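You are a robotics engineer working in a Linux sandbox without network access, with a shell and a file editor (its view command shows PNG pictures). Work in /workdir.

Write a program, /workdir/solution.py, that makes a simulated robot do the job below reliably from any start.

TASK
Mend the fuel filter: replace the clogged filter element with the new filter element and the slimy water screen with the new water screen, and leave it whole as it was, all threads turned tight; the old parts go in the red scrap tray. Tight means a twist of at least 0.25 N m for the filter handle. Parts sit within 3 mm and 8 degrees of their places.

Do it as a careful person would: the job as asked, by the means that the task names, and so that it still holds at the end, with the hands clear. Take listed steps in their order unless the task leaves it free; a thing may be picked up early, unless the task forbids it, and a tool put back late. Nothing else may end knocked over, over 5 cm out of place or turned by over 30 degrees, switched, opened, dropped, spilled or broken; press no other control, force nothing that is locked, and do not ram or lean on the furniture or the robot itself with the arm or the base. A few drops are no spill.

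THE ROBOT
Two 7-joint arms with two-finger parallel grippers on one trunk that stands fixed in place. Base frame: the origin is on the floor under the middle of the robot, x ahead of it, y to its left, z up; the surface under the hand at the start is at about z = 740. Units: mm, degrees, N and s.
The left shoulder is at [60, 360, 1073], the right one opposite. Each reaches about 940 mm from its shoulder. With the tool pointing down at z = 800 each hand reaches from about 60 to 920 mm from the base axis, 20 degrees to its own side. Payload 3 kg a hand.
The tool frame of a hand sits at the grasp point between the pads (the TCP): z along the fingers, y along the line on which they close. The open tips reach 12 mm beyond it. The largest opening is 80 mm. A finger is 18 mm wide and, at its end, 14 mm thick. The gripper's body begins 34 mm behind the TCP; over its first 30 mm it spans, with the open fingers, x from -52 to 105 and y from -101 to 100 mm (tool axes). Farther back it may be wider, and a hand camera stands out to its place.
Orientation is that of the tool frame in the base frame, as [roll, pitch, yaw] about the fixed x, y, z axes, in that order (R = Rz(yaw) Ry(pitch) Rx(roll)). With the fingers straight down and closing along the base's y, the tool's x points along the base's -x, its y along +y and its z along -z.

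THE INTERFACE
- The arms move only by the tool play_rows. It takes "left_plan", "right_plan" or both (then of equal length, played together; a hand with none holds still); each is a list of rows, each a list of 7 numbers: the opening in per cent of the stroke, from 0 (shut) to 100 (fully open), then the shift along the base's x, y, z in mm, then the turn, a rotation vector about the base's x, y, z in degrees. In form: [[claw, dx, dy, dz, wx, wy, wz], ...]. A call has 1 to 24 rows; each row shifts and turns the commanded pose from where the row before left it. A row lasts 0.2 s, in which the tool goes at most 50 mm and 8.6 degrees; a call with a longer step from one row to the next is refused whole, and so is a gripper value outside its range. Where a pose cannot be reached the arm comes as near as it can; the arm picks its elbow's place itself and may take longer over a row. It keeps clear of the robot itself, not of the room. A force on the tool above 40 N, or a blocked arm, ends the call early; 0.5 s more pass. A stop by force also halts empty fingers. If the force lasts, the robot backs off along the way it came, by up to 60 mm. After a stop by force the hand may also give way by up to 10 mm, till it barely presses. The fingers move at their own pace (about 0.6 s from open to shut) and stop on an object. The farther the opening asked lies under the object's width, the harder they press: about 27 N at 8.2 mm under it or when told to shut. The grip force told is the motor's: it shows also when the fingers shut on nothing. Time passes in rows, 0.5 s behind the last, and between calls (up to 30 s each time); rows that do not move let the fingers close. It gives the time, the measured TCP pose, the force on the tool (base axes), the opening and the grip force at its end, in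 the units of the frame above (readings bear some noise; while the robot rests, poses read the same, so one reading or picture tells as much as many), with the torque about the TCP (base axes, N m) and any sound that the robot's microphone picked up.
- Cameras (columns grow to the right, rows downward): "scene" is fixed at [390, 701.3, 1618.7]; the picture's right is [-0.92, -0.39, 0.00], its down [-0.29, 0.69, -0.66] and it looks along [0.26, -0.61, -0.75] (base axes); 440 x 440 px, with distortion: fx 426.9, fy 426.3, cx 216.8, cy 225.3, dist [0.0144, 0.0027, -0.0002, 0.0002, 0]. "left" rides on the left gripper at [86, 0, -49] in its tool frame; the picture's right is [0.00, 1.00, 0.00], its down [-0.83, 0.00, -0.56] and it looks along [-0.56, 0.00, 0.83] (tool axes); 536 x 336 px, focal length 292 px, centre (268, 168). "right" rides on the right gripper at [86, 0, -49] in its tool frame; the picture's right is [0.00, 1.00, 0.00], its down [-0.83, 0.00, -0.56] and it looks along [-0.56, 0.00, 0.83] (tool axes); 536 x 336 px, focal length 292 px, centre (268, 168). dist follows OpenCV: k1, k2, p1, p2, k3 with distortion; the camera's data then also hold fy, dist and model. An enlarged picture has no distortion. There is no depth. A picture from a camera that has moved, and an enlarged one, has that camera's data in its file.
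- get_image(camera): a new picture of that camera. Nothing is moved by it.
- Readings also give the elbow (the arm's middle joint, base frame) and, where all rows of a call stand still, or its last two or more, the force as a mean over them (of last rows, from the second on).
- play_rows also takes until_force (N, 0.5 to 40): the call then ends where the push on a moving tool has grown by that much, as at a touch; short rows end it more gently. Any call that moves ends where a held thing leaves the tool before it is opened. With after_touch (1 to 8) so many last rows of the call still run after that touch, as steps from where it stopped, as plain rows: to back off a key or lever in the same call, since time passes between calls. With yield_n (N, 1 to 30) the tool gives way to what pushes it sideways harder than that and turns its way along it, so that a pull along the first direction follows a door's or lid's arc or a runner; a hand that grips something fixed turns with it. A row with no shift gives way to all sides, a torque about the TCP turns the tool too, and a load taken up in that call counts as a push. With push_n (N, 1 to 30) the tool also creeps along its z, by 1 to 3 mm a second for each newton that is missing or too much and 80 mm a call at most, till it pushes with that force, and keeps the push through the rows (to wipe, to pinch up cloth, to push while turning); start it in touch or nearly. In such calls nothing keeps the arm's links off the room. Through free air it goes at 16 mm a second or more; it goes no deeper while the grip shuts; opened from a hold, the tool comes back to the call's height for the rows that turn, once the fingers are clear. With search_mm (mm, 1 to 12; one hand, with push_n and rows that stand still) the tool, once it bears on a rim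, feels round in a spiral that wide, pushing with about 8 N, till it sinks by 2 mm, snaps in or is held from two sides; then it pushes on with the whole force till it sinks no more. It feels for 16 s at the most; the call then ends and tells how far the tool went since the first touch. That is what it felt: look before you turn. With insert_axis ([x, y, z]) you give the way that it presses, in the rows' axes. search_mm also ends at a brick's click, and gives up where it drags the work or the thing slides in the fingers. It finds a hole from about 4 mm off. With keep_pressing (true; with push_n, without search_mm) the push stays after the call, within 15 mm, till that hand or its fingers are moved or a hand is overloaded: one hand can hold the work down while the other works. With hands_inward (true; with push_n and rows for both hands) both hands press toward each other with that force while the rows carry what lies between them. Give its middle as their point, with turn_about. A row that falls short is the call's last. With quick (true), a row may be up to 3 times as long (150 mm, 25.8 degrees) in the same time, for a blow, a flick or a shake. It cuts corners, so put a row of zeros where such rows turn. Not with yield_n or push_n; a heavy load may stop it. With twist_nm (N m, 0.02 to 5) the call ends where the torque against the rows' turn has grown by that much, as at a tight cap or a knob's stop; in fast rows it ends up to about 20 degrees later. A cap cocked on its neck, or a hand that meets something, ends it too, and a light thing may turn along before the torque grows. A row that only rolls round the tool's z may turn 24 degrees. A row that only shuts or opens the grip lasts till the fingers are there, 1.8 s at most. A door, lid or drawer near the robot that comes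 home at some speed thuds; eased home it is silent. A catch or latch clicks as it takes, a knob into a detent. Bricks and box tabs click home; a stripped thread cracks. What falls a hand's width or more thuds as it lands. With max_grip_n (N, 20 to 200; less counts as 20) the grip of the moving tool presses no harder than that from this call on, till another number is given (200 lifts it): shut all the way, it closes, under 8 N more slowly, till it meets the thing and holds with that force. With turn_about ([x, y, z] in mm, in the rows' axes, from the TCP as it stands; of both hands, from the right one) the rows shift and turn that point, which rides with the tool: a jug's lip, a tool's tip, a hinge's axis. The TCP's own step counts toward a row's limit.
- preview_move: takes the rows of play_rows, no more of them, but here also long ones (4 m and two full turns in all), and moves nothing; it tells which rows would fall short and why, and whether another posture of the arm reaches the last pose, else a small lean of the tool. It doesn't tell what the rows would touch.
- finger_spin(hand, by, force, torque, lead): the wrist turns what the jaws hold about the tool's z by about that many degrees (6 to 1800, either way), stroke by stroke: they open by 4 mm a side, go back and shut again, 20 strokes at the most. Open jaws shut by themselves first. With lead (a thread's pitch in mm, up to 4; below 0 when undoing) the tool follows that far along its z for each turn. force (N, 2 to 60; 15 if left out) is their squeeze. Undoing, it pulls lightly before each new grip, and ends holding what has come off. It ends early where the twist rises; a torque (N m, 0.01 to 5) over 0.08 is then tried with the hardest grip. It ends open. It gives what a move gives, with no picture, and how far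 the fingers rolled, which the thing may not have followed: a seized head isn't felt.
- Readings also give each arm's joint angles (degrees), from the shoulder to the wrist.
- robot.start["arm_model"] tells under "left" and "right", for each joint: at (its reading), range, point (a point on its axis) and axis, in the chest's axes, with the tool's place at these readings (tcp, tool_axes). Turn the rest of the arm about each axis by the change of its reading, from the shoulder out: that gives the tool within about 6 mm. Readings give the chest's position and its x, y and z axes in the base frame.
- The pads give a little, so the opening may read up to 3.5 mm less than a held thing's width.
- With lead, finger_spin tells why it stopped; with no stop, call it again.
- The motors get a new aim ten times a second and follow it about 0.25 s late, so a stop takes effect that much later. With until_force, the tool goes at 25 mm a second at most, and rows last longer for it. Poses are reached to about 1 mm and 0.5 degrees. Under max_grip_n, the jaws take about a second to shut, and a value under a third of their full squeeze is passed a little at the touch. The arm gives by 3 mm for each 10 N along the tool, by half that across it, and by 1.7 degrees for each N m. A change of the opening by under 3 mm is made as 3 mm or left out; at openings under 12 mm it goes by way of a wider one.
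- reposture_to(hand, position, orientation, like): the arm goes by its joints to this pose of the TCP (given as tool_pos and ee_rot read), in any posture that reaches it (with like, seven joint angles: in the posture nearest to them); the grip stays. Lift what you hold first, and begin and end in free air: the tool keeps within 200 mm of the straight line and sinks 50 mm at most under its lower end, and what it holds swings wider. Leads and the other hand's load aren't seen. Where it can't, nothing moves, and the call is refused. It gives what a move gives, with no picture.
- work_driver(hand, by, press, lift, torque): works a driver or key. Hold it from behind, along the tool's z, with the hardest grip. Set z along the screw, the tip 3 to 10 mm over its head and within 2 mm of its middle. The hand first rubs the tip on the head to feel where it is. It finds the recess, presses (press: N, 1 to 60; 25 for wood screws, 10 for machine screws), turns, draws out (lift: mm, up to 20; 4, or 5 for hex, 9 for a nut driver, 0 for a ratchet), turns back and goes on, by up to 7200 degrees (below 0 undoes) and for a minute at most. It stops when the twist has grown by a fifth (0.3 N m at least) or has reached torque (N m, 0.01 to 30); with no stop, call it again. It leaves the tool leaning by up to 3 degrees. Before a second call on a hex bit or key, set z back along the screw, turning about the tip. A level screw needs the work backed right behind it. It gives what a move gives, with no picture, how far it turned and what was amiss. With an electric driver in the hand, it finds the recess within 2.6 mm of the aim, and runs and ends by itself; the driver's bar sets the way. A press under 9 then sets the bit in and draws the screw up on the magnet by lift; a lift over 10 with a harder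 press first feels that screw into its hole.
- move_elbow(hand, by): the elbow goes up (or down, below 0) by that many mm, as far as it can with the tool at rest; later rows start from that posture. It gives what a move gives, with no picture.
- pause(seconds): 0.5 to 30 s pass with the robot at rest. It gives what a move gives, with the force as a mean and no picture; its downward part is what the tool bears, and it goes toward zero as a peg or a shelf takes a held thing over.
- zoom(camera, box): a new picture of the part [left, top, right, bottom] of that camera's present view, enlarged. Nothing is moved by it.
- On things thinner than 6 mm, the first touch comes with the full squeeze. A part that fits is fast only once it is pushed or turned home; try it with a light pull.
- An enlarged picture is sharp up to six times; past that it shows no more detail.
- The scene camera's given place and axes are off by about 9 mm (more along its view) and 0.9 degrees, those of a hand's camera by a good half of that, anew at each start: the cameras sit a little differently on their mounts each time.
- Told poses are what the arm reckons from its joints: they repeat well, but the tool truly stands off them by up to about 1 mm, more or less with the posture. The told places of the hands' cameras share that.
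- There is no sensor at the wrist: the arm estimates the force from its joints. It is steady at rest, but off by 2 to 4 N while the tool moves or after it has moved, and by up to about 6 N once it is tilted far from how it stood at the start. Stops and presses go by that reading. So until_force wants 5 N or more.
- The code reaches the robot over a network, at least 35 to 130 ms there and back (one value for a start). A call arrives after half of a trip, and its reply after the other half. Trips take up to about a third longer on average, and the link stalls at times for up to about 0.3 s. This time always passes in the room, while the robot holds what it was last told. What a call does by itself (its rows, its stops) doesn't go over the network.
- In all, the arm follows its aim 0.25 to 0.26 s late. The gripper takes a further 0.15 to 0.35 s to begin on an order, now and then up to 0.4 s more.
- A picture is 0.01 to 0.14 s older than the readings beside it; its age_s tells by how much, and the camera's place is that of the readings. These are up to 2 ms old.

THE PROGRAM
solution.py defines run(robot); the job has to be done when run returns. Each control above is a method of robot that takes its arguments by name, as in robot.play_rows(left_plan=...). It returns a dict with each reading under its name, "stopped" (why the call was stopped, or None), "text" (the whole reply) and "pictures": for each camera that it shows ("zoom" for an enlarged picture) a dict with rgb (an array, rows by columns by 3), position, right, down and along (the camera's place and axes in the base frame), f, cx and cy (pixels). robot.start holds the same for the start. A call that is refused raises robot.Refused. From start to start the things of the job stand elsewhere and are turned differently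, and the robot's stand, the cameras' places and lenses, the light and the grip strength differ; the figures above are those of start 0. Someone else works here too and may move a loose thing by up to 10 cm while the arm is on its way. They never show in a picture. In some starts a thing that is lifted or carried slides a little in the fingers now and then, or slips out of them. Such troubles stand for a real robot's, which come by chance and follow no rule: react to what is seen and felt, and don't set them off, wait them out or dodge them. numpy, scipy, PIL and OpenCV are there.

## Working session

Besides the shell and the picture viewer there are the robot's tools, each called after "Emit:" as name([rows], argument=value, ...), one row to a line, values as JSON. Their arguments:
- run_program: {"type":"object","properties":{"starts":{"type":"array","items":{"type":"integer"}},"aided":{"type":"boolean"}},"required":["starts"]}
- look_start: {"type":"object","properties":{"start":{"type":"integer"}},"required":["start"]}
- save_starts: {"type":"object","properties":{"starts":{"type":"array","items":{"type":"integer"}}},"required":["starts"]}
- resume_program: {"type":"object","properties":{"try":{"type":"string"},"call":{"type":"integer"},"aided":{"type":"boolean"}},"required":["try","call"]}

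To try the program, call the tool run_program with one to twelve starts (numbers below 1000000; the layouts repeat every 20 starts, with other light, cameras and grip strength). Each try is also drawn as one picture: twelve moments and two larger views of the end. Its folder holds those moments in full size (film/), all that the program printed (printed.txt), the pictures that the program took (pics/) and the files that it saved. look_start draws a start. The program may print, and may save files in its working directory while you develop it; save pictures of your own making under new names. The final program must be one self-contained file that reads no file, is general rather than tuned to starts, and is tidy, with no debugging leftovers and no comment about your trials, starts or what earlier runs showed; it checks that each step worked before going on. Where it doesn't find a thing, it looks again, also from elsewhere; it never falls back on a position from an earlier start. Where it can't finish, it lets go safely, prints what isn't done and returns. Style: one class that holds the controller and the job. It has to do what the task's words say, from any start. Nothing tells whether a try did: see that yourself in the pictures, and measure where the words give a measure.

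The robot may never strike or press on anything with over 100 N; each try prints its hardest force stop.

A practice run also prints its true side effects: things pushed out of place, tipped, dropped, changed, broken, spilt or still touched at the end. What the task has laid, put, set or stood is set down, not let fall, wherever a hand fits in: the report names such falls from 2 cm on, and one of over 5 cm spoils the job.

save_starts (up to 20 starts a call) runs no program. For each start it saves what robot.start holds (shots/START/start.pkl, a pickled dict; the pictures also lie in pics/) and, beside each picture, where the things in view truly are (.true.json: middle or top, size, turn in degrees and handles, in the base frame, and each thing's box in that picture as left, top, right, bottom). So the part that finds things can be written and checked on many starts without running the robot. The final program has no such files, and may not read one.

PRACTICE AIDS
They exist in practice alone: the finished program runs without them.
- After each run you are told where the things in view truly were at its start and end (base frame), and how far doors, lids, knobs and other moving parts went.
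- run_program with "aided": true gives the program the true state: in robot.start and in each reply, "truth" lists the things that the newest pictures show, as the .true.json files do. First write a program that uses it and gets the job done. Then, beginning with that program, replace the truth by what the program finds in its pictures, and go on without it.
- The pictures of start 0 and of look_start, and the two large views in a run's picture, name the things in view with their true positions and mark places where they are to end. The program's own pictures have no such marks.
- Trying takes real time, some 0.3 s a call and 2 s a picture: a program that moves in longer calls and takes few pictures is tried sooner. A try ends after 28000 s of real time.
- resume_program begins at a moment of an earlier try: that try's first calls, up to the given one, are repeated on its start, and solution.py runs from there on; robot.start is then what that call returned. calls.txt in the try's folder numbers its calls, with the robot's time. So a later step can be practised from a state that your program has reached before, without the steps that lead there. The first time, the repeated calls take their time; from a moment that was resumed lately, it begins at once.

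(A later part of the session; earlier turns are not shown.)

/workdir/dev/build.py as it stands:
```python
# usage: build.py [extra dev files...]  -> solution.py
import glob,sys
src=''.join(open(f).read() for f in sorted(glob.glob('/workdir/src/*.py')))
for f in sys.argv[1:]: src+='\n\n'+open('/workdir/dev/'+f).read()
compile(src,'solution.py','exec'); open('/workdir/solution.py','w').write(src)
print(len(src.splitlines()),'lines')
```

View /workdir/runs/025_start95/film.png

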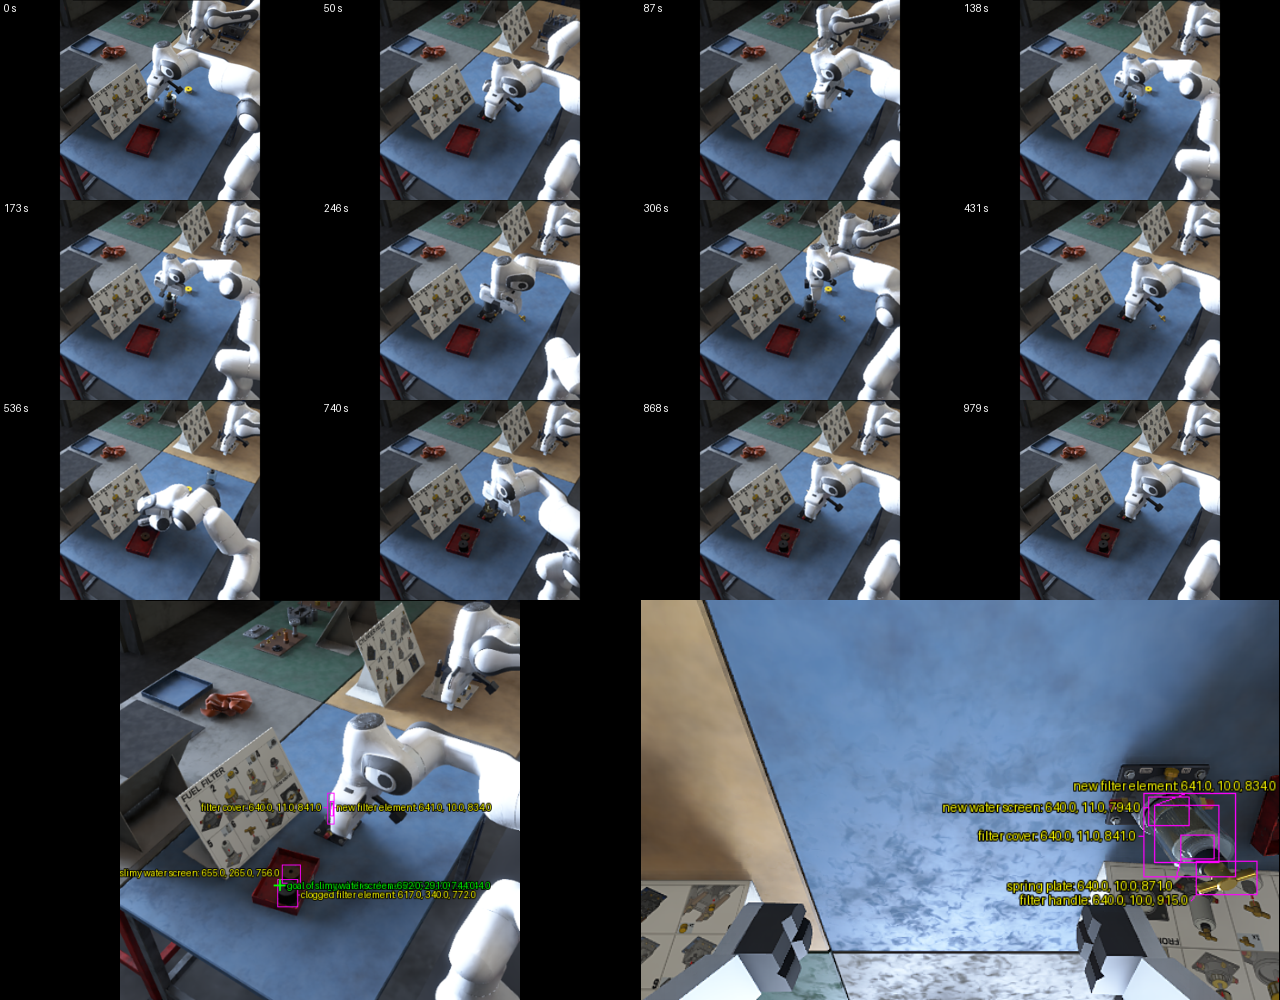

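```bash
cd /workdir && sed -n 133,141p runs/025_start95/calls.txt | cut -c1-400; cat > solution.py <<'E'
def run(robot):
    s = robot.start
    print(s['t'], s.get('stopped'), s['left_tool_pos'], s['left_gripper_width'])
    print(s['text'][:1500])
    r = robot.pause(seconds=3)
    print(r['text'][-300:])
E
```

```text
133 235.3 s play_rows
134 238.4 s play_rows
135 240.4 s play_rows
136 241.1 s play_rows
137 241.6 s preview_move
138 243.0 s play_rows
139 246.1 s play_rows
140 248.6 s play_rows
141 254.9 s reposture_to
```

Emit:
resume_program(try="025_start95", call=138, aided=true)

```text
start 95: the program ran to its end; ended at 247 s after 1 calls; force stops 0; side effects: none; picture: runs/026_start95/film.png
truly, at the start (base frame, mm): new water screen middle [637.0, -260.0, 752.0], turned -110.0 degrees; new filter element middle [677.0, -96.0, 768.0], turned -168.0 degrees; spring plate middle [640.0, 10.0, 871.0], turned -90.0 degrees; filter cover middle [640.0, 10.0, 841.0], turned -90.0 degrees; filter handle middle [640.0, 10.0, 915.0], turned -90.0 degrees; clogged filter element middle [640.0, 10.0, 834.0], turned -90.0 degrees; slimy water screen middle [640.0, 10.0, 794.0], turned -90.0 degrees; red scrap tray top [652.0, 291.0, 744.0], turned -77.0 degrees; scrap tray middle [652.0, 291.0, 757.0], turned -77.0 degrees
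truly, at the end (base frame, mm): new water screen middle [637.0, -260.0, 752.0], turned -110.0 degrees; new filter element middle [677.0, -96.0, 768.0], turned -168.0 degrees; spring plate middle [640.0, 10.0, 871.0], turned -90.0 degrees; filter cover middle [640.0, 10.0, 841.0], turned -90.0 degrees; filter handle middle [428.0, -69.0, 751.0], turned 159.0 degrees; clogged filter element middle [640.0, 10.0, 834.0], turned -90.0 degrees; slimy water screen middle [640.0, 10.0, 794.0], turned -90.0 degrees; red scrap tray top [652.0, 291.0, 744.0], turned -77.0 degrees; scrap tray middle [652.0, 291.0, 757.0], turned -77.0 degrees; leaflet middle [894.0, 165.0, 873.0], turned -95.0 degrees
243.0 stopped in row 5 (left hand): the held thing left the tool; the commanded pose is now the measured one [522.0, 11.0, 896.0] 12.4
t: 243.0
left_tool_pos: [522.0, 11.0, 896.0]
left_ee_rot: [-179.9, -0.1, -89.5]
left_ft_force: [0.5, -0.5, -0.6]
left_torque: [0.25, 0.23, 0.15]
left_gripper_width: 12.4
left_grasp_force: 0.1
left_joint angles: [102.6, 50.3, -72.2, 116.8, 57.8, 60.1, 91.6]
left_elbow: [80.0, 89.8, 1254.9]
right_tool_pos: [419.7, -299.6, 1153.4]
right_ee_rot: [179.9, 0.1, 179.7]
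right_ft_force: [0.1, -0.6, 0.4]
right_torque: [0.16, 0.14, 0.19]
right_gripper_width: 80.0
right_grasp_force: 0.1
right_joint angles: [-10.8, -37.1, 16.3, 140.0, 10.1, 76.1, 0.1]
right_elbow: [-61.0, -312.9, 1372.8]
left joints allow a turn about the tool's z of: [330.0, -30.0]
chest position: [-0.0, 0.0, 1073.1]
chest axes: [[1.0, 0.0, -0.0001], [0.0, 1.0, 0.0], [0.0001, 0.0, 1.0]]
heard: thud
stopped in row 5 (left hand): the held thing left the tool; the commanded pose is now the measured one
03, -0.57, 0.94]
right_torque: [0.12, 0.16, 0.16]
right_gripper_width: 80.0
right_grasp_force: 0.0
right_joint angles: [-10.8, -37.2, 16.3, 140.0, 10.1, 76.1, 0.1]
right_elbow: [-61.0, -312.9, 1372.8]
chest position: [-0.0, 0.0, 1073.1]
chest axes: [[1.0, 0.0, 0.0], [0.0, 1.0, 0.0], [0.0, 0.0, 1.0]]
```

```bash
cd /workdir && cat > solution.py <<'E'
def run(robot):
    s = robot.start
    print(s['t'], s.get('stopped'), s['left_tool_pos'], s['left_gripper_width'])
E
sed -n 592,645p runs/025_start95/calls.txt | tr '\n' ';'
```

```text
592 805.5 s zoom;593 811.4 s reposture_to;594 811.4 s preview_move;595 814.1 s play_rows;596 814.1 s get_image;597 814.9 s play_rows;598 815.7 s play_rows;599 816.4 s play_rows;600 819.4 s play_rows;601 820.5 s play_rows;602 821.5 s play_rows;603 821.9 s preview_move;604 824.6 s play_rows;605 829.2 s play_rows;606 830.4 s play_rows;607 831.3 s play_rows;608 831.3 s get_image;609 835.0 s play_rows;610 837.6 s reposture_to;611 837.7 s get_image;612 837.7 s get_image;613 840.7 s reposture_to;614 840.7 s preview_move;615 843.2 s play_rows;616 843.3 s get_image;617 844.1 s play_rows;618 844.8 s play_rows;619 845.6 s play_rows;620 846.3 s play_rows;621 849.2 s play_rows;622 850.4 s play_rows;623 851.3 s play_rows;624 851.5 s preview_move;625 852.6 s play_rows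;626 854.6 s play_rows;627 854.6 s get_image;628 855.5 s play_rows;629 856.2 s play_rows;630 857.0 s play_rows;631 859.6 s play_rows;632 860.8 s play_rows;633 861.7 s play_rows;634 861.8 s get_image;635 864.3 s play_rows;636 865.6 s play_rows;637 868.0 s reposture_to;638 868.1 s get_image;639 868.1 s get_image;640 870.1 s reposture_to;641 870.1 s preview_move;642 872.5 s play_rows;643 872.5 s get_image;644 873.6 s play_rows;645 874.3 s play_rows;
```

Emit:
resume_program(try="025_start95", call=613, aided=true)

```text
start 95: the program ran to its end; ended at 834 s after 0 calls; force stops 0; side effects: fs element old was dropped, not set down; fs handle was dropped, not set down; picture: runs/027_start95/film.png
truly, at the start (base frame, mm): new water screen middle [637.0, -260.0, 752.0], turned -110.0 degrees; new filter element middle [677.0, -96.0, 768.0], turned -168.0 degrees; spring plate middle [640.0, 10.0, 871.0], turned -90.0 degrees; filter cover middle [640.0, 10.0, 841.0], turned -90.0 degrees; filter handle middle [640.0, 10.0, 915.0], turned -90.0 degrees; clogged filter element middle [640.0, 10.0, 834.0], turned -90.0 degrees; slimy water screen middle [640.0, 10.0, 794.0], turned -90.0 degrees; red scrap tray top [652.0, 291.0, 744.0], turned -77.0 degrees; scrap tray middle [652.0, 291.0, 757.0], turned -77.0 degrees
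truly, at the end (base frame, mm): new water screen middle [640.0, 11.0, 794.0], turned -108.0 degrees; new filter element middle [694.0, -102.0, 768.0], turned -125.0 degrees; spring plate middle [508.0, 24.0, 749.0], turned -95.0 degrees; filter cover middle [640.0, 11.0, 841.0], turned -94.0 degrees; filter handle middle [449.0, 59.0, 754.0], turned 156.0 degrees; clogged filter element middle [617.0, 340.0, 772.0], turned -95.0 degrees; slimy water screen middle [655.0, 265.0, 756.0], turned -91.0 degrees
834.5 None [420.4, 299.4, 1152.4] 80.0
```

Emit:
resume_program(try="025_start95", call=593, aided=true)

```text
start 95: the program ran to its end; ended at 814 s after 0 calls; force stops 1, the hardest at 40 N; side effects: fs element old was dropped, not set down; fs handle was dropped, not set down; picture: runs/028_start95/film.png
truly, at the start (base frame, mm): new water screen middle [637.0, -260.0, 752.0], turned -110.0 degrees; new filter element middle [677.0, -96.0, 768.0], turned -168.0 degrees; spring plate middle [640.0, 10.0, 871.0], turned -90.0 degrees; filter cover middle [640.0, 10.0, 841.0], turned -90.0 degrees; filter handle middle [640.0, 10.0, 915.0], turned -90.0 degrees; clogged filter element middle [640.0, 10.0, 834.0], turned -90.0 degrees; slimy water screen middle [640.0, 10.0, 794.0], turned -90.0 degrees; red scrap tray top [652.0, 291.0, 744.0], turned -77.0 degrees; scrap tray middle [652.0, 291.0, 757.0], turned -77.0 degrees
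truly, at the end (base frame, mm): new water screen middle [640.0, 11.0, 794.0], turned -109.0 degrees; new filter element middle [640.0, 10.0, 834.0], turned -164.0 degrees; spring plate middle [501.0, 23.0, 749.0], turned -98.0 degrees; filter cover middle [640.0, 11.0, 841.0], turned -97.0 degrees; filter handle middle [428.0, -69.0, 751.0], turned 159.0 degrees; clogged filter element middle [768.0, 136.0, 768.0], turned -112.0 degrees; slimy water screen middle [649.0, 264.0, 756.0], turned -92.0 degrees; red scrap tray top [645.0, 290.0, 744.0], turned -75.0 degrees
813.7 None [387.2, 201.7, 1180.8] 79.9
```

Emit:
resume_program(try="025_start95", call=207, aided=true)

```text
start 95: the program ran to its end; ended at 314 s after 0 calls; force stops 0; side effects: none; picture: runs/029_start95/film.png
truly, at the start (base frame, mm): new water screen middle [637.0, -260.0, 752.0], turned -110.0 degrees; new filter element middle [677.0, -96.0, 768.0], turned -168.0 degrees; spring plate middle [640.0, 10.0, 871.0], turned -90.0 degrees; filter cover middle [640.0, 10.0, 841.0], turned -90.0 degrees; filter handle middle [640.0, 10.0, 915.0], turned -90.0 degrees; clogged filter element middle [640.0, 10.0, 834.0], turned -90.0 degrees; slimy water screen middle [640.0, 10.0, 794.0], turned -90.0 degrees; red scrap tray top [652.0, 291.0, 744.0], turned -77.0 degrees; scrap tray middle [652.0, 291.0, 757.0], turned -77.0 degrees
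truly, at the end (base frame, mm): new water screen middle [637.0, -260.0, 752.0], turned -110.0 degrees; new filter element middle [677.0, -96.0, 768.0], turned -168.0 degrees; spring plate middle [640.0, 10.0, 871.0], turned -90.0 degrees; filter cover middle [640.0, 10.0, 841.0], turned -90.0 degrees; filter handle middle [428.0, -69.0, 751.0], turned 159.0 degrees; clogged filter element middle [640.0, 10.0, 834.0], turned -90.0 degrees; slimy water screen middle [640.0, 10.0, 794.0], turned -90.0 degrees; red scrap tray top [652.0, 291.0, 744.0], turned -77.0 degrees
313.6 None [419.8, 299.8, 1153.2] 80.0
```

Emit:
resume_program(try="025_start95", call=302, aided=true)

```text
start 95: the program ran to its end; ended at 437 s after 0 calls; force stops 1, the hardest at 45 N; side effects: none; picture: runs/030_start95/film.png
truly, at the start (base frame, mm): new water screen middle [637.0, -260.0, 752.0], turned -110.0 degrees; new filter element middle [677.0, -96.0, 768.0], turned -168.0 degrees; spring plate middle [640.0, 10.0, 871.0], turned -90.0 degrees; filter cover middle [640.0, 10.0, 841.0], turned -90.0 degrees; filter handle middle [640.0, 10.0, 915.0], turned -90.0 degrees; clogged filter element middle [640.0, 10.0, 834.0], turned -90.0 degrees; slimy water screen middle [640.0, 10.0, 794.0], turned -90.0 degrees; red scrap tray top [652.0, 291.0, 744.0], turned -77.0 degrees; scrap tray middle [652.0, 291.0, 757.0], turned -77.0 degrees
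truly, at the end (base frame, mm): new water screen middle [637.0, -260.0, 752.0], turned -110.0 degrees; new filter element middle [677.0, -96.0, 768.0], turned -168.0 degrees; spring plate middle [640.0, 10.0, 871.0], turned -118.0 degrees; filter cover middle [763.0, 71.0, 775.0], turned -175.0 degrees; filter handle middle [428.0, -69.0, 751.0], turned 159.0 degrees; clogged filter element middle [640.0, 9.0, 834.0], turned -118.0 degrees; slimy water screen middle [639.0, 10.0, 794.0], turned -90.0 degrees; red scrap tray top [652.0, 291.0, 744.0], turned -77.0 degrees
436.9 None [420.3, 299.8, 1153.2] 80.0
```

```bash
cd /workdir && cat > solution.py <<'E'
def run(robot):
    for _ in range(22):
        r = robot.pause(seconds=30)
    print(r['t'])
E
```

```text
(no output)
```

Emit:
resume_program(try="025_start95", call=207, aided=true)

```text
start 95: the program ran to its end; ended at 986 s after 22 calls; force stops 0; side effects: none; picture: runs/031_start95/film.png
truly, at the start (base frame, mm): new water screen middle [637.0, -260.0, 752.0], turned -110.0 degrees; new filter element middle [677.0, -96.0, 768.0], turned -168.0 degrees; spring plate middle [640.0, 10.0, 871.0], turned -90.0 degrees; filter cover middle [640.0, 10.0, 841.0], turned -90.0 degrees; filter handle middle [640.0, 10.0, 915.0], turned -90.0 degrees; clogged filter element middle [640.0, 10.0, 834.0], turned -90.0 degrees; slimy water screen middle [640.0, 10.0, 794.0], turned -90.0 degrees; red scrap tray top [652.0, 291.0, 744.0], turned -77.0 degrees; scrap tray middle [652.0, 291.0, 757.0], turned -77.0 degrees
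truly, at the end (base frame, mm): new water screen middle [637.0, -260.0, 752.0], turned -110.0 degrees; new filter element middle [677.0, -96.0, 768.0], turned -168.0 degrees; spring plate middle [640.0, 10.0, 871.0], turned -90.0 degrees; filter cover middle [640.0, 10.0, 841.0], turned -90.0 degrees; filter handle middle [428.0, -69.0, 751.0], turned 159.0 degrees; clogged filter element middle [640.0, 10.0, 834.0], turned -90.0 degrees; slimy water screen middle [640.0, 10.0, 794.0], turned -90.0 degrees; red scrap tray top [652.0, 291.0, 744.0], turned -77.0 degrees
985.5
```

```bash
cd /workdir && python dev/build.py >/dev/null; for s in 91 99; do echo == $s; grep -v 'post shift' runs/025_start$s/log.txt | cut -c1-200 | grep -v '^  rec.*s=0\.[0-4]' | grep -B9 -A9 'does not turn'; done; grep -l 'does not turn\|does not come off' runs/*/printed.txt
```

```text
== 91
[477] t=762 plan filter handle -> post cpu=0.2 ('right', 18, 0, -165, [138.0, 48.0, -141.0, 139.0, 28.0, 83.0, -32.0], array([689.7, -39.6, 919. ]))
  rec v122 filter handle n=1 s=0.95 at [ 488.4 -377.9  753.8] err [0.4 0.1 0.  0. ]
TORTURE drop filter handle at [674.9 -63.4 937.9]
MISHAP RuntimeError: the filter handle is not in the fingers [489]
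  rec v126 filter handle n=2 s=1.08 at [689.6 -38.6 918.4] err [-0.4  1.4 -2.4  0.3]
[498] t=792 plan filter handle -> None cpu=0.1 ('left', 18, 0, 12, [-22.0, -40.0, 25.0, 140.0, 16.0, 78.0, -174.0], [])
  rec v127 filter handle n=1 s=1.12 at [690.5 -40.1 921.3] err [ 0.5 -0.1  0.6  0.1]
   [507] t=805 left z=[690.6, -39.4, 925.4] F=[-1.6, 0.4, 1.9] Tz=-1.12 w=23.9 {'twist_nm': 1.5} stopped in row 5 (left hand): the torque grew by the amount asked; the 
   [508] t=806 left z=[690.5, -39.5, 925.3] F=[-3.3, -1.2, 1.0] Tz=0.02 w=21.7 {'until_force': 8} stopped in row 3 (left hand): the force on the tool changed by as much 
MISHAP RuntimeError: the handle does not turn [509]
[516] t=817 plan filter handle -> None cpu=0.2 ('right', 18, 0, -168, [-18.0, -39.0, 22.0, 140.0, 14.0, 77.0, -16.0], [])
  rec v130 filter handle n=1 s=1.00 at [689.7 -40.3 921.8] err [-0.3 -0.3  1.1  0.2]
   [530] t=842 right z=[490.2, -380.2, 760.0] F=[0.0, -0.2, 2.8] Tz=0.02 w=21.7 {'until_force': 7} stopped in row 20 (right hand): the force on the tool changed by as mu 
  release filter handle [ 490.2 -380.2  760. ] [0.0, -0.2, 2.8]
  rec v131 filter handle n=1 s=1.18 at [ 489.1 -380.7  753.8] err [ 0.1 -0.7  0.   0. ]
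[540] t=859 plan filter handle -> post cpu=0.1 ('right', 18, 0, -165, [138.0, 48.0, -141.0, 139.0, 28.0, 83.0, -33.0], array([689.7, -39.6, 919. ]))
  rec v134 filter handle n=1 s=0.86 at [ 489.2 -379.   753.8] err [0.2 1.  0.  0. ]
   [557] t=880 right z=[690.0, -40.1, 925.5] F=[1.0, -1.2, 3.1] Tz=-0.14 w=21.7 {'until_force': 7} stopped in row 10 (right hand): the force on the tool changed by as mu 
  release filter handle [690.  -40.1 925.5] [1.0, -1.2, 3.1]
== 99
   [101] t=187 left z=[689.9, -40.5, 924.3] F=[3.6, -3.5, 0.7] Tz=-0.07 w=21.6 {'until_force': 8} stopped in row 3 (left hand): the force on the tool changed by as much 
   [107] t=199 left z=[689.8, -41.1, 924.7] F=[3.7, -1.4, 3.7] Tz=0.03 w=21.6 {'until_force': 8} stopped in row 3 (left hand): the force on the tool changed by as much 
TORTURE drop filter handle at [689.5 -40.2 951.8]
MISHAP RuntimeError: the filter handle is not in the fingers [119]
  rec v25 filter handle n=2 s=1.02 at [689.3 -37.2 919.4] err [-0.7  2.8 -1.4  0.1]
[128] t=234 plan filter handle -> None cpu=0.2 ('right', 18, 0, -93, [-16.0, -38.0, 20.0, 140.0, 13.0, 77.0, -90.0], [])
  rec v26 filter handle n=1 s=1.15 at [690.  -39.7 922.3] err [0.  0.3 1.6 0.2]
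   [137] t=247 right z=[689.5, -40.1, 926.3] F=[-0.9, 1.7, 0.0] Tz=-1.19 w=22.6 {'twist_nm': 1.5} stopped in row 4 (right hand): the torque grew by the amount asked; th 
   [138] t=248 right z=[689.5, -39.5, 926.2] F=[1.9, 2.0, 1.1] Tz=0.18 w=21.7 {'until_force': 8} stopped in row 3 (right hand): the force on the tool changed by as muc 
MISHAP RuntimeError: the handle does not turn [139]
[146] t=260 plan filter handle -> None cpu=0.2 ('left', 18, 0, 86, [65.0, -50.0, -41.0, 138.0, -30.0, 85.0, -55.0], [])
  rec v29 filter handle n=1 s=1.03 at [689.6 -38.2 920.8] err [-0.4  1.8  0.   0.1]
   [155] t=274 left z=[689.8, -39.5, 925.5] F=[1.9, 1.8, 1.5] Tz=-1.34 w=22.4 {'twist_nm': 1.5} stopped in row 5 (left hand): the torque grew by the amount asked; the 
   [156] t=276 left z=[689.9, -39.4, 925.3] F=[0.7, 0.2, 2.7] Tz=0.14 w=21.6 {'until_force': 8} stopped in row 3 (left hand): the force on the tool changed by as much 
MISHAP RuntimeError: the handle does not turn [157]
[163] t=290 plan filter handle -> None cpu=0.2 ('right', 18, 0, -88, [-16.0, -38.0, 20.0, 140.0, 13.0, 77.0, -95.0], [])
  rec v32 filter handle n=1 s=1.06 at [690.  -39.4 922.1] err [-0.   0.6  1.4  0.1]
TORTURE drop filter handle at [690.  -38.8 951.9]
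MISHAP RuntimeError: the filter handle is not in the fingers [178]
  rec v40 filter handle n=2 s=0.79 at [582.1 -92.5 750.7] err [ 0.1  3.5 -0.3 -0. ]
  rec v66 filter handle n=2 s=0.73 at [582.4 -94.7 750.6] err [ 0.4  1.3 -0.4  0. ]
  rec v77 filter handle n=1 s=0.61 at [586.  -90.1 750.7] err [ 4.   5.9 -0.3  0. ]
  rec v79 filter handle n=2 s=1.03 at [581.2 -92.4 750.6] err [-0.8  3.6 -0.4 -0. ]
[240] t=373 plan filter cover -> table cpu=1.0 ('right', 117.5, 0, 0, [5.0, -35.0, 3.0, 140.0, 2.0, 75.0, -173.0], array([440. , -40. , 857.5]))
runs/021_start54/printed.txt
runs/021_start59/printed.txt
runs/021_start67/printed.txt
runs/025_start100/printed.txt
runs/025_start101/printed.txt
runs/025_start91/printed.txt
runs/025_start99/printed.txt
```

```bash
cd /workdir && for f in runs/02[1245]*/log.txt; do echo -n "$f: "; awk '/plan filter handle -> None/{n++} n==1 && /until_force.: 8/{match($0,/z=\[[^]]*\]/); s=substr($0,RSTART,RLENGTH); split(s,a,", "); printf "%s ", substr(a[3],1,5)} /plan filter cover/{exit}' $f; echo; done
```

```text
runs/021_start52/log.txt: 919.5 919.4 921.2 922.0 922.0 922.8 924.4 925.0 
runs/021_start53/log.txt: 920.5 920.6 922.2 922.3 923.5 923.3 924.2 925.4 
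runs/021_start54/log.txt: 920.9 921.6 921.8 922.7 922.5 924.1 924.6 925.1 
runs/021_start55/log.txt: 920.5 921.1 921.4 922.8 922.5 923.1 924.4 925.1 
runs/021_start56/log.txt: 921.0 920.6 920.8 921.8 922.5 923.5 924.0 925.3 
runs/021_start57/log.txt: 
runs/021_start58/log.txt: 919.3 920.7 921.5 922.5 922.6 923.5 924.9 924.9 
runs/021_start59/log.txt: 919.3 921.0 921.4 922.1 922.6 923.6 924.3 924.8 930.4 
runs/021_start60/log.txt: 919.1 920.3 921.3 921.8 922.4 923.5 924.8 924.8 
runs/021_start63/log.txt: 920.0 920.3 921.7 921.5 922.8 923.0 924.3 924.9 
runs/021_start65/log.txt: 919.5 920.6 921.7 921.2 923.0 923.6 924.7 925.1 
runs/021_start67/log.txt: 918.8 920.0 921.0 922.5 922.5 924.3 924.8 
runs/022_start61/log.txt: 920.0 920.9 921.4 922.3 922.3 923.7 924.1 925.3 
runs/022_start62/log.txt: 919.2 921.1 921.2 921.5 922.4 923.7 924.3 925.9 
runs/022_start64/log.txt: 919.9 920.4 921.1 921.9 922.9 924.0 923.9 925.1 
runs/022_start66/log.txt: 919.9 920.5 921.6 922.5 923.4 923.1 923.6 925.5 
runs/022_start68/log.txt: 919.6 921.6 922.2 922.6 923.0 923.2 924.2 924.7 
runs/022_start69/log.txt: 919.2 920.9 921.6 921.6 922.4 923.4 923.7 925.1 
runs/022_start70/log.txt: 920.8 920.7 921.4 922.3 923.1 923.3 924.1 925.2 
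runs/022_start71/log.txt: 919.9 920.5 922.0 921.7 922.4 924.3 924.7 925.2 
runs/022_start73/log.txt: 920.3 921.0 920.7 922.1 922.7 923.4 924.3 924.9 
runs/022_start74/log.txt: 919.0 920.6 920.7 922.0 922.5 923.3 923.5 924.3 
runs/022_start76/log.txt: 920.0 920.5 921.0 921.7 922.9 923.2 924.3 925.0 
runs/022_start77/log.txt: 920.1 920.9 921.3 921.7 923.3 923.2 924.2 924.7 
runs/024_start78/log.txt: 919.5 919.5 921.9 921.9 922.9 923.9 924.4 925.8 
runs/024_start79/log.txt: 918.8 920.2 920.8 922.3 922.8 923.6 923.9 925.2 
runs/024_start80/log.txt: 920.3 920.5 921.4 922.6 922.7 923.6 924.4 925.4 
runs/024_start81/log.txt: 919.7 921.0 922.2 922.1 923.6 923.3 924.3 924.9 
runs/024_start82/log.txt: 919.4 920.2 921.2 922.7 922.5 923.6 924.4 924.9 
runs/024_start83/log.txt: 919.4 920.7 920.7 921.9 923.0 923.0 924.0 925.2 
runs/024_start84/log.txt: 919.8 920.8 921.9 922.2 922.3 923.8 923.9 925.6 
runs/024_start85/log.txt: 920.2 921.1 922.3 922.0 923.3 923.7 924.4 925.8 
runs/024_start86/log.txt: 920.4 920.1 921.2 921.7 922.7 924.1 924.7 924.9 
runs/024_start87/log.txt: 919.9 920.5 921.7 923.0 922.5 923.7 924.2 924.4 
runs/024_start88/log.txt: 919.4 920.3 920.5 921.6 922.2 923.7 924.3 924.8 
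runs/024_start89/log.txt: 919.8 920.8 921.5 921.8 922.7 923.5 924.6 925.3 
runs/025_start100/log.txt: 919.4 921.1 921.8 921.5 922.4 923.3 924.4 924.3 927.9 925.7 
runs/025_start101/log.txt: 919.2 921.5 922.4 923.3 924.1 924.1 925.6 925.9 
runs/025_start90/log.txt: 920.5 920.5 920.6 922.4 923.0 922.8 924.1 925.3 
runs/025_start91/log.txt: 920.5 919.8 921.7 922.0 922.2 923.0 923.8 925.0 
runs/025_start92/log.txt: 919.4 921.1 920.5 922.1 922.9 923.0 924.3 925.4 
runs/025_start93/log.txt: 919.5 920.9 922.2 921.9 923.3 923.2 924.5 925.5 
runs/025_start94/log.txt: 919.9 920.8 920.4 921.7 922.2 923.1 924.1 924.7 
runs/025_start95/log.txt: 920.0 920.7 921.5 922.3 923.0 923.1 923.8 925.1 
runs/025_start96/log.txt: 919.1 921.2 921.1 922.2 922.4 923.1 924.3 925.0 
runs/025_start97/log.txt: 919.2 920.7 921.8 922.3 923.8 923.9 924.8 925.5 929.3 
runs/025_start98/log.txt: 918.6 920.5 921.2 922.6 922.5 923.2 924.2 925.3 
runs/025_start99/log.txt: 919.6 921.0 921.2 922.4 922.2 924.0 924.3 924.7 
```

```bash
cd /workdir && for s in 54 59 67; do echo == $s; grep -v 'post shift' runs/021_start$s/log.txt | cut -c1-200 | grep -v '^  rec.*s=0\.[0-4]' | grep -B5 -A7 'does not turn'; done; grep -B3 -A6 '929.3' runs/025_start97/log.txt | cut -c1-200; sed -n 212,226p runs/025_start101/calls.txt | tr '\n' ';'; sed -n 128,142p runs/025_start100/calls.txt | tr '\n' ';'
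```

```text
== 54
   [94] t=193 left z=[789.9, 58.4, 922.5] F=[0.6, -0.8, -1.5] Tz=0.46 w=21.7 {'until_force': 8} stopped in row 3 (left hand): the force on the tool changed by as much 
   [102] t=205 left z=[789.6, 58.9, 924.1] F=[5.0, -2.7, -1.8] Tz=0.27 w=21.7 {'until_force': 8} stopped in row 4 (left hand): the force on the tool changed by as much 
   [110] t=217 left z=[789.9, 59.1, 924.6] F=[3.9, -1.9, -0.8] Tz=0.27 w=21.7 {'until_force': 8} stopped in row 4 (left hand): the force on the tool changed by as much 
   [115] t=228 left z=[789.8, 58.8, 925.1] F=[1.5, -2.0, -1.0] Tz=0.32 w=21.7 {'until_force': 8} stopped in row 4 (left hand): the force on the tool changed by as much 
   [127] t=249 left z=[800.6, 48.9, 928.4] F=[1.6, -5.0, 0.8] Tz=0.26 w=39.8 {} stopped in row 7 (left hand): the force on the tool passed its limit a 
MISHAP RuntimeError: the handle does not turn [127]
[136] t=263 plan filter handle -> None cpu=0.2 ('left', 0, 91, [43.0, -40.0, -26.0, 140.0, -17.0, 78.0, -64.0], [])
  rec v26 filter handle n=1 s=0.93 at [789.5  60.3 919.4] err [-0.5  0.3 -1.6  0.1]
   [142] t=274 left z=[795.3, 50.8, 928.6] F=[0.6, -4.3, 1.6] Tz=0.31 w=38.5 {} stopped in row 7 (left hand): the force on the tool passed its limit a 
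MISHAP RuntimeError: the handle does not turn [142]
[151] t=287 plan filter handle -> None cpu=0.1 ('left', 0, 94, [43.0, -40.0, -27.0, 140.0, -17.0, 78.0, -61.0], [])
  rec v29 filter handle n=1 s=0.94 at [789.8  60.5 919.4] err [-0.2 -0.5 -1.6  0.1]
MISHAP RuntimeError: the filter handle has moved [153]
[160] t=302 plan filter handle -> None cpu=0.1 ('left', 0, 105, [67.0, -51.0, -42.0, 138.0, -32.0, 86.0, -34.0], [])
  rec v32 filter handle n=1 s=0.97 at [790.   60.4 919.1] err [-0.  -0.6 -1.9  0. ]
   [175] t=329 left z=[550.2, 110.2, 756.9] F=[-0.3, 0.2, 0.2] Tz=0.28 w=21.7 {'until_force': 7} stopped in row 21 (left hand): the force on the tool changed by as muc 
  release filter handle [550.2 110.2 756.9] [-0.3, 0.2, 0.2]
== 59
   [90] t=181 left z=[689.9, -40.6, 923.6] F=[5.8, -4.2, 2.0] Tz=0.13 w=21.8 {'until_force': 8} stopped in row 3 (left hand): the force on the tool changed by as much 
   [97] t=193 left z=[689.8, -40.5, 924.3] F=[4.1, -2.8, 0.1] Tz=0.15 w=21.8 {'until_force': 8} stopped in row 3 (left hand): the force on the tool changed by as much 
   [105] t=206 left z=[689.6, -40.7, 924.8] F=[4.5, -2.5, 0.7] Tz=-0.1 w=21.8 {'until_force': 8} stopped in row 3 (left hand): the force on the tool changed by as much 
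   [113] t=218 left z=[689.4, -40.3, 930.4] F=[1.6, -2.7, 4.3] Tz=0.17 w=21.8 {'until_force': 8} stopped in row 3 (left hand): the force on the tool changed by as much 
   [119] t=229 left z=[700.7, -49.1, 928.7] F=[2.7, -8.8, 4.1] Tz=0.07 w=39.9 {} stopped in row 8 (left hand): the force on the tool passed its limit a 
MISHAP RuntimeError: the handle does not turn [119]
[127] t=241 plan filter handle -> None cpu=0.1 ('left', 0, 91, [67.0, -52.0, -42.0, 138.0, -32.0, 86.0, -49.0], [])
  rec v24 filter handle n=1 s=1.08 at [689.4 -39.8 917.9] err [-0.6  0.2 -3.1  0.1]
MISHAP RuntimeError: the filter handle has moved [129]
[136] t=256 plan filter handle -> None cpu=0.1 ('left', 0, 103, [68.0, -52.0, -42.0, 138.0, -32.0, 86.0, -36.0], [])
  rec v27 filter handle n=1 s=1.09 at [689.3 -39.8 918.1] err [-0.7  0.2 -2.9  0.1]
   [151] t=280 left z=[480.8, -40.8, 756.3] F=[-0.8, -2.4, 2.3] Tz=-0.04 w=21.8 {'until_force': 7} stopped in row 21 (left hand): the force on the tool changed by as muc 
  release filter handle [480.8 -40.8 756.3] [-0.8, -2.4, 2.3]
== 67
   [91] t=178 left z=[640.2, -90.6, 922.5] F=[5.1, -2.4, -1.4] Tz=-0.04 w=21.6 {'until_force': 8} stopped in row 3 (left hand): the force on the tool changed by as much 
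   [99] t=191 left z=[640.3, -91.6, 922.5] F=[1.5, 1.4, 0.7] Tz=-0.05 w=21.6 {'until_force': 8} stopped in row 3 (left hand): the force on the tool changed by as much 
   [108] t=204 left z=[640.3, -90.5, 924.3] F=[4.1, -1.9, -1.3] Tz=-0.13 w=21.6 {'until_force': 8} stopped in row 3 (left hand): the force on the tool changed by as much 
   [116] t=216 left z=[640.1, -91.4, 924.8] F=[-0.5, 0.9, 2.5] Tz=-0.05 w=21.4 {'until_force': 8} stopped in row 2 (left hand): the force on the tool changed by as much 
   [134] t=243 left z=[649.5, -99.2, 929.7] F=[3.3, -5.1, -0.2] Tz=-0.15 w=40.1 {} stopped in row 8 (left hand): the force on the tool passed its limit a 
MISHAP RuntimeError: the handle does not turn [134]
  rec v33 leaflet n=2 s=0.90 at [886.9 184.4 873.7] err [-3.1  0.4  0.8  0. ]
  rec v33 leaflet n=2 s=0.89 at [887.  185.7 873.6] err [-3.   1.7  0.8  0. ]
[145] t=269 plan filter handle -> None cpu=0.1 ('left', 0, 90, [69.0, -53.0, -43.0, 138.0, -33.0, 87.0, -48.0], [])
  rec v35 filter handle n=1 s=0.99 at [638.9 -89.9 918.1] err [-1.1  0.1 -2.9  0.1]
MISHAP RuntimeError: the filter handle has moved [147]
  rec v38 leaflet n=2 s=0.94 at [886.9 184.1 873.7] err [-3.1  0.1  0.8  0. ]
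  rec v39 leaflet n=2 s=0.90 at [887.1 185.7 873.6] err [-2.9  1.7  0.8  0. ]
   [104] t=176 right z=[790.5, -39.4, 923.9] F=[4.9, 3.9, 0.6] Tz=-0.12 w=21.7 {'until_force': 8} stopped in row 4 (right hand): the force on the tool changed by as muc 
   [112] t=188 right z=[791.0, -39.2, 924.8] F=[2.3, 2.1, -0.6] Tz=-0.17 w=21.7 {'until_force': 8} stopped in row 3 (right hand): the force on the tool changed by as muc 
   [120] t=201 right z=[790.4, -39.6, 925.5] F=[5.2, 4.3, -0.5] Tz=-0.15 w=21.7 {'until_force': 8} stopped in row 3 (right hand): the force on the tool changed by as muc 
   [126] t=212 right z=[790.7, -39.9, 929.3] F=[2.9, 3.6, -0.5] Tz=0.09 w=21.7 {'until_force': 8} stopped in row 4 (right hand): the force on the tool changed by as muc 
TORTURE drop filter handle at [603.3 -40.3 847. ]
MISHAP RuntimeError: the filter handle is not in the fingers [132]
  rec v35 filter handle n=2 s=0.79 at [584.5 -45.6 753.6] err [ 1.5 -3.6 -0.1  0. ]
  rec v37 filter handle n=2 s=0.13 at [597.8 -30.2 753.8] err [ 14.8  11.8  -0.5 180. ]
  rec v39 filter handle n=2 s=0.13 at [579.5 -37.8 753.7] err [-3.5  4.2 -0.   0. ]
  rec v41 filter handle n=2 s=0.09 at [564.8 -54.1 753.7] err [-18.2 -12.1  -0.5 180. ]
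212 285.8 s reposture_to;213 285.9 s preview_move;214 288.7 s play_rows;215 288.7 s get_image;216 289.8 s play_rows;217 290.6 s play_rows;218 291.3 s play_rows;219 292.1 s play_rows;220 295.1 s play_rows;221 296.4 s play_rows;222 298.0 s play_rows;223 299.3 s play_rows;224 300.6 s play_rows;225 301.6 s play_rows;226 305.1 s play_rows;128 208.1 s play_rows;129 209.9 s play_rows;130 213.0 s play_rows;131 214.2 s play_rows;132 215.5 s play_rows;133 217.9 s play_rows;134 218.8 s play_rows;135 219.6 s play_rows;136 220.3 s play_rows;137 221.1 s play_rows;138 222.4 s play_rows;139 224.0 s play_rows;140 225.3 s play_rows;141 226.5 s play_rows;142 230.0 s play_rows;
```

```bash
cd /workdir && cat > solution.py <<'E'
import numpy as np
def run(robot):
    H='right'
    def show(tag,r):
        t=[x for x in r.get('truth') or [] if 'handle' in x['name']]
        print(tag,r['t'],r[H+'_tool_pos'],r[H+'_ee_rot'][2],r[H+'_ft_force'],r[H+'_torque'][2],r[H+'_gripper_width'],(r.get('stopped') or '')[:50],[l for l in r['text'].splitlines() if 'heard' in l],t and (t[0]['centre'],t[0]['yaw']))
    def play(tag,rows,o=15,**k):
        r=robot.play_rows(**{H+'_plan':[[o,*map(float,x)] for x in rows]},**k); show(tag,r); return r
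    show('start',robot.start); show('pic',robot.get_image(camera=H))
    for i in range(12):
        r=play('turn',[[0,0,1.5*6/360,0,0,6]])
        if abs(r[H+'_torque'][2])>0.7: break
    show('pic',robot.get_image(camera=H))
    for i in range(8):
        r=play('up',[[0,0,1,0,0,0]])
        if abs(r[H+'_ft_force'][2])>20: break
    show('pic',robot.get_image(camera=H))
E
```

```text
(no output)
```

Emit:
resume_program(try="025_start101", call=221, aided=true)

```text
start 101: the program crashed; ended at 297 s after 1 calls; force stops 0; side effects: fs handle is still touched; picture: runs/032_start101/film.png
truly, at the start (base frame, mm): new water screen middle [776.0, -162.0, 752.0], turned 116.0 degrees; new filter element middle [563.0, -84.0, 768.0], turned 113.0 degrees; spring plate middle [740.0, 10.0, 871.0], turned -90.0 degrees; filter cover middle [740.0, 10.0, 841.0], turned -90.0 degrees; filter handle middle [740.0, 10.0, 915.0], turned -90.0 degrees; clogged filter element middle [740.0, 10.0, 834.0], turned -90.0 degrees; slimy water screen middle [740.0, 10.0, 794.0], turned -90.0 degrees; red scrap tray top [737.0, 263.0, 744.0], turned -85.0 degrees; scrap tray middle [737.0, 263.0, 757.0], turned -85.0 degrees
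truly, at the end (base frame, mm): new water screen middle [776.0, -162.0, 752.0], turned 116.0 degrees; new filter element middle [563.0, -84.0, 768.0], turned 113.0 degrees; spring plate middle [740.0, 10.0, 871.0], turned -90.0 degrees; filter cover middle [740.0, 10.0, 841.0], turned -90.0 degrees; filter handle middle [740.0, 10.0, 921.0], turned 87.0 degrees; clogged filter element middle [740.0, 10.0, 834.0], turned -90.0 degrees; slimy water screen middle [740.0, 10.0, 794.0], turned -90.0 degrees; red scrap tray top [737.0, 263.0, 744.0], turned -85.0 degrees; leaflet middle [952.0, 214.0, 873.0], turned -86.0 degrees; scrap tray middle [737.0, 263.0, 757.0], turned -85.0 degrees
start 296.4 [740.2, 10.4, 925.5] -93.6 [2.9, -0.3, 2.3] 0.02 21.6  [] ([740.0, 10.0, 921.0], 87.0)
Traceback (most recent call last):
  File "solution.py", line 9, in run
    show('start',robot.start); show('pic',robot.get_image(camera=H))
                               ~~~~^^^^^^^^^^^^^^^^^^^^^^^^^^^^^^^^^
  File "solution.py", line 6, in show
    print(tag,r['t'],r[H+'_tool_pos'],r[H+'_ee_rot'][2],r[H+'_ft_force'],r[H+'_torque'][2],r[H+'_gripper_width'],(r.get('stopped') or '')[:50],[l for l in r['text'].splitlines() if 'heard' in l],t and (t[0]['centre'],t[0]['yaw']))
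              ~^^^^^
KeyError: 't'
```

```bash
cd /workdir && cat > dev/exp_head.py <<'E'
import numpy as np
def helpers(robot,H):
    S=dict(robot.start)
    def show(tag,r):
        S.update(r); t=[x for x in r.get('truth') or [] if 'handle' in x['name']]
        print(tag,S['t'],S[H+'_tool_pos'],S[H+'_ee_rot'][2],S[H+'_ft_force'],S[H+'_torque'][2],S[H+'_gripper_width'],(r.get('stopped') or '')[:60],[l for l in r['text'].splitlines() if 'heard' in l] or '',(t[0]['centre'],t[0]['yaw']) if t and tag=='pic' else '')
    def play(tag,rows,o=15,**k):
        r=robot.play_rows(**{H+'_plan':[[o,*map(float,x)] for x in rows]},**k); show(tag,r); return r
    def pic(): show('pic',robot.get_image(camera=H))
    return S,show,play,pic
E
cat dev/exp_head.py - > solution.py <<'E'
def run(robot):
    H='right'; S,show,play,pic=helpers(robot,H); pic()
    for i in range(12):
        r=play('turn',[[0,0,1.5*6/360,0,0,6]])
        if abs(r[H+'_torque'][2])>0.7: break
    pic()
    for i in range(8):
        r=play('up',[[0,0,1,0,0,0]])
        if abs(r[H+'_ft_force'][2])>20: break
    pic()
E
```

```text
(no output)
```

Emit:
resume_program(try="025_start101", call=221, aided=true)

```text
start 101: the program ran to its end; ended at 308 s after 17 calls; force stops 0; side effects: fs handle is still touched; picture: runs/033_start101/film.png
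truly, at the start (base frame, mm): new water screen middle [776.0, -162.0, 752.0], turned 116.0 degrees; new filter element middle [563.0, -84.0, 768.0], turned 113.0 degrees; spring plate middle [740.0, 10.0, 871.0], turned -90.0 degrees; filter cover middle [740.0, 10.0, 841.0], turned -90.0 degrees; filter handle middle [740.0, 10.0, 915.0], turned -90.0 degrees; clogged filter element middle [740.0, 10.0, 834.0], turned -90.0 degrees; slimy water screen middle [740.0, 10.0, 794.0], turned -90.0 degrees; red scrap tray top [737.0, 263.0, 744.0], turned -85.0 degrees; scrap tray middle [737.0, 263.0, 757.0], turned -85.0 degrees
truly, at the end (base frame, mm): new water screen middle [776.0, -162.0, 752.0], turned 116.0 degrees; new filter element middle [563.0, -84.0, 768.0], turned 113.0 degrees; spring plate middle [740.0, 10.0, 871.0], turned -90.0 degrees; filter cover middle [740.0, 10.0, 841.0], turned -90.0 degrees; filter handle middle [739.0, 10.0, 928.0], turned 93.0 degrees; clogged filter element middle [740.0, 10.0, 834.0], turned -90.0 degrees; slimy water screen middle [740.0, 10.0, 794.0], turned -90.0 degrees; red scrap tray top [737.0, 263.0, 744.0], turned -85.0 degrees; leaflet middle [952.0, 214.0, 873.0], turned -86.0 degrees; scrap tray middle [737.0, 263.0, 757.0], turned -85.0 degrees
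pic 296.4 [740.2, 10.4, 925.5] -93.6 [2.9, -0.3, 2.3] 0.02 21.6   ([740.0, 10.0, 921.0], 87.0)
turn 297.4 [740.0, 9.7, 925.4] -87.7 [1.1, -1.7, 2.3] -0.04 21.6   
turn 298.1 [740.1, 9.8, 925.5] -81.8 [1.2, -1.8, 1.9] -0.05 21.6   
turn 298.9 [740.0, 10.2, 925.5] -76.1 [5.4, -0.5, -0.4] -0.16 21.6   
turn 299.6 [740.2, 9.8, 925.5] -69.7 [1.7, -3.6, 2.1] -0.17 21.6   
turn 300.4 [739.8, 10.6, 925.7] -63.7 [5.5, 0.5, 1.7] -0.23 21.8   
turn 301.3 [740.0, 10.1, 925.7] -59.4 [5.1, 0.7, 1.4] -1.1 22.1   
pic 301.3 [740.0, 10.1, 925.7] -59.4 [5.1, 0.7, 1.4] -1.1 22.1   ([740.0, 10.0, 921.0], 90.0)
up 302.1 [740.0, 10.1, 925.7] -59.3 [5.5, 1.2, 1.6] -1.07 22.1   
up 302.9 [740.0, 10.1, 925.7] -59.3 [6.5, 1.5, 0.1] -1.08 22.1   
up 303.6 [739.9, 11.0, 928.4] -57.4 [-1.2, -0.6, -1.0] 0.03 21.8   
up 304.4 [739.9, 10.7, 928.8] -57.4 [-1.6, -0.1, -0.9] 0.02 21.8   
up 305.2 [739.9, 10.4, 930.7] -57.4 [-0.7, 0.0, -1.1] 0.04 21.8   
up 305.9 [739.9, 10.4, 931.0] -57.4 [-0.8, 0.3, -0.8] 0.04 21.8   
up 306.9 [740.0, 10.4, 932.5] -57.4 [-0.8, 0.5, -0.7] 0.02 21.8   
up 307.6 [739.2, 10.1, 933.2] -57.4 [-0.2, 0.6, -1.2] 0.03 21.8   
pic 307.6 [739.2, 10.1, 933.2] -57.4 [-0.2, 0.6, -1.2] 0.03 21.8   ([739.0, 10.0, 928.0], 93.0)
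```

```bash
cd /workdir && cat dev/exp_head.py - > solution.py <<'E'
def run(robot):
    H='right'; S,show,play,pic=helpers(robot,H); pic()
    play('spin',[[0,0,1.5*15/360,0,0,15]]*12,twist_nm=1.5); pic()
    play('pull',[[0,0,20/8,0,0,15/8]]*8,until_force=8); pic()
E
```

```text
(no output)
```

Emit:
resume_program(try="025_start101", call=221, aided=true)

```text
start 101: the program ran to its end; ended at 299 s after 5 calls; force stops 0; side effects: fs handle is still touched; picture: runs/034_start101/film.png
truly, at the start (base frame, mm): new water screen middle [776.0, -162.0, 752.0], turned 116.0 degrees; new filter element middle [563.0, -84.0, 768.0], turned 113.0 degrees; spring plate middle [740.0, 10.0, 871.0], turned -90.0 degrees; filter cover middle [740.0, 10.0, 841.0], turned -90.0 degrees; filter handle middle [740.0, 10.0, 915.0], turned -90.0 degrees; clogged filter element middle [740.0, 10.0, 834.0], turned -90.0 degrees; slimy water screen middle [740.0, 10.0, 794.0], turned -90.0 degrees; red scrap tray top [737.0, 263.0, 744.0], turned -85.0 degrees; scrap tray middle [737.0, 263.0, 757.0], turned -85.0 degrees
truly, at the end (base frame, mm): new water screen middle [776.0, -162.0, 752.0], turned 116.0 degrees; new filter element middle [563.0, -84.0, 768.0], turned 113.0 degrees; spring plate middle [740.0, 10.0, 871.0], turned -90.0 degrees; filter cover middle [740.0, 10.0, 841.0], turned -90.0 degrees; filter handle middle [740.0, 10.0, 921.0], turned 104.0 degrees; clogged filter element middle [740.0, 10.0, 834.0], turned -90.0 degrees; slimy water screen middle [740.0, 10.0, 794.0], turned -90.0 degrees; red scrap tray top [737.0, 263.0, 744.0], turned -85.0 degrees; leaflet middle [952.0, 214.0, 873.0], turned -86.0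 degrees; scrap tray middle [737.0, 263.0, 757.0], turned -85.0 degrees
pic 296.4 [740.2, 10.4, 925.5] -93.6 [2.9, -0.3, 2.3] 0.02 21.6   ([740.0, 10.0, 921.0], 87.0)
spin 298.0 [740.0, 9.8, 925.5] -51.7 [-0.8, -0.5, 2.6] -1.06 26.8 stopped in row 5 (right hand): the torque grew by the amount  
pic 298.0 [740.0, 9.8, 925.5] -51.7 [-0.8, -0.5, 2.6] -1.06 26.8   ([740.0, 10.0, 921.0], 90.0)
pull 299.3 [740.1, 9.5, 926.0] -50.0 [0.0, -0.3, 1.8] -0.02 21.8 stopped in row 3 (right hand): the force on the tool changed  
pic 299.3 [740.1, 9.5, 926.0] -50.0 [0.0, -0.3, 1.8] -0.02 21.8   ([740.0, 10.0, 921.0], 104.0)
```

```bash
cd /workdir && cat dev/exp_head.py - > solution.py <<'E'
def run(robot):
    H='right'; S,show,play,pic=helpers(robot,H); pic()
    play('spin',[[0,0,1.5*15/360,0,0,15]]*12,twist_nm=1.5); pic()
    play('pull',[[0,0,20/7,0,0,0]]*7,until_force=8); pic()
    play('pull',[[0,0,20/7,0,0,0]]*7,until_force=8); pic()
    for k in range(3):
        if S[H+'_tool_pos'][2]<935: break
        play('down',[[0,0,(923-S[H+'_tool_pos'][2])/10,0,0,0]]*10,until_force=7)
        play('open',[[0]*6],o=100); play('back',[[0,0,0,0,0,-20]]*9,o=100) if k==0 else 0
        play('shut',[[0]*6]); pic()
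        play('spin',[[0,0,1.5*15/360,0,0,15]]*4,twist_nm=1.5); pic()
        for j in range(3):
            play('pull',[[0,0,20/7,0,0,0]]*7,until_force=8); pic()
            if S[H+'_tool_pos'][2]>935: break
        play('back',[[0,0,0,0,0,-20]]*2)
E
```

```text
(no output)
```

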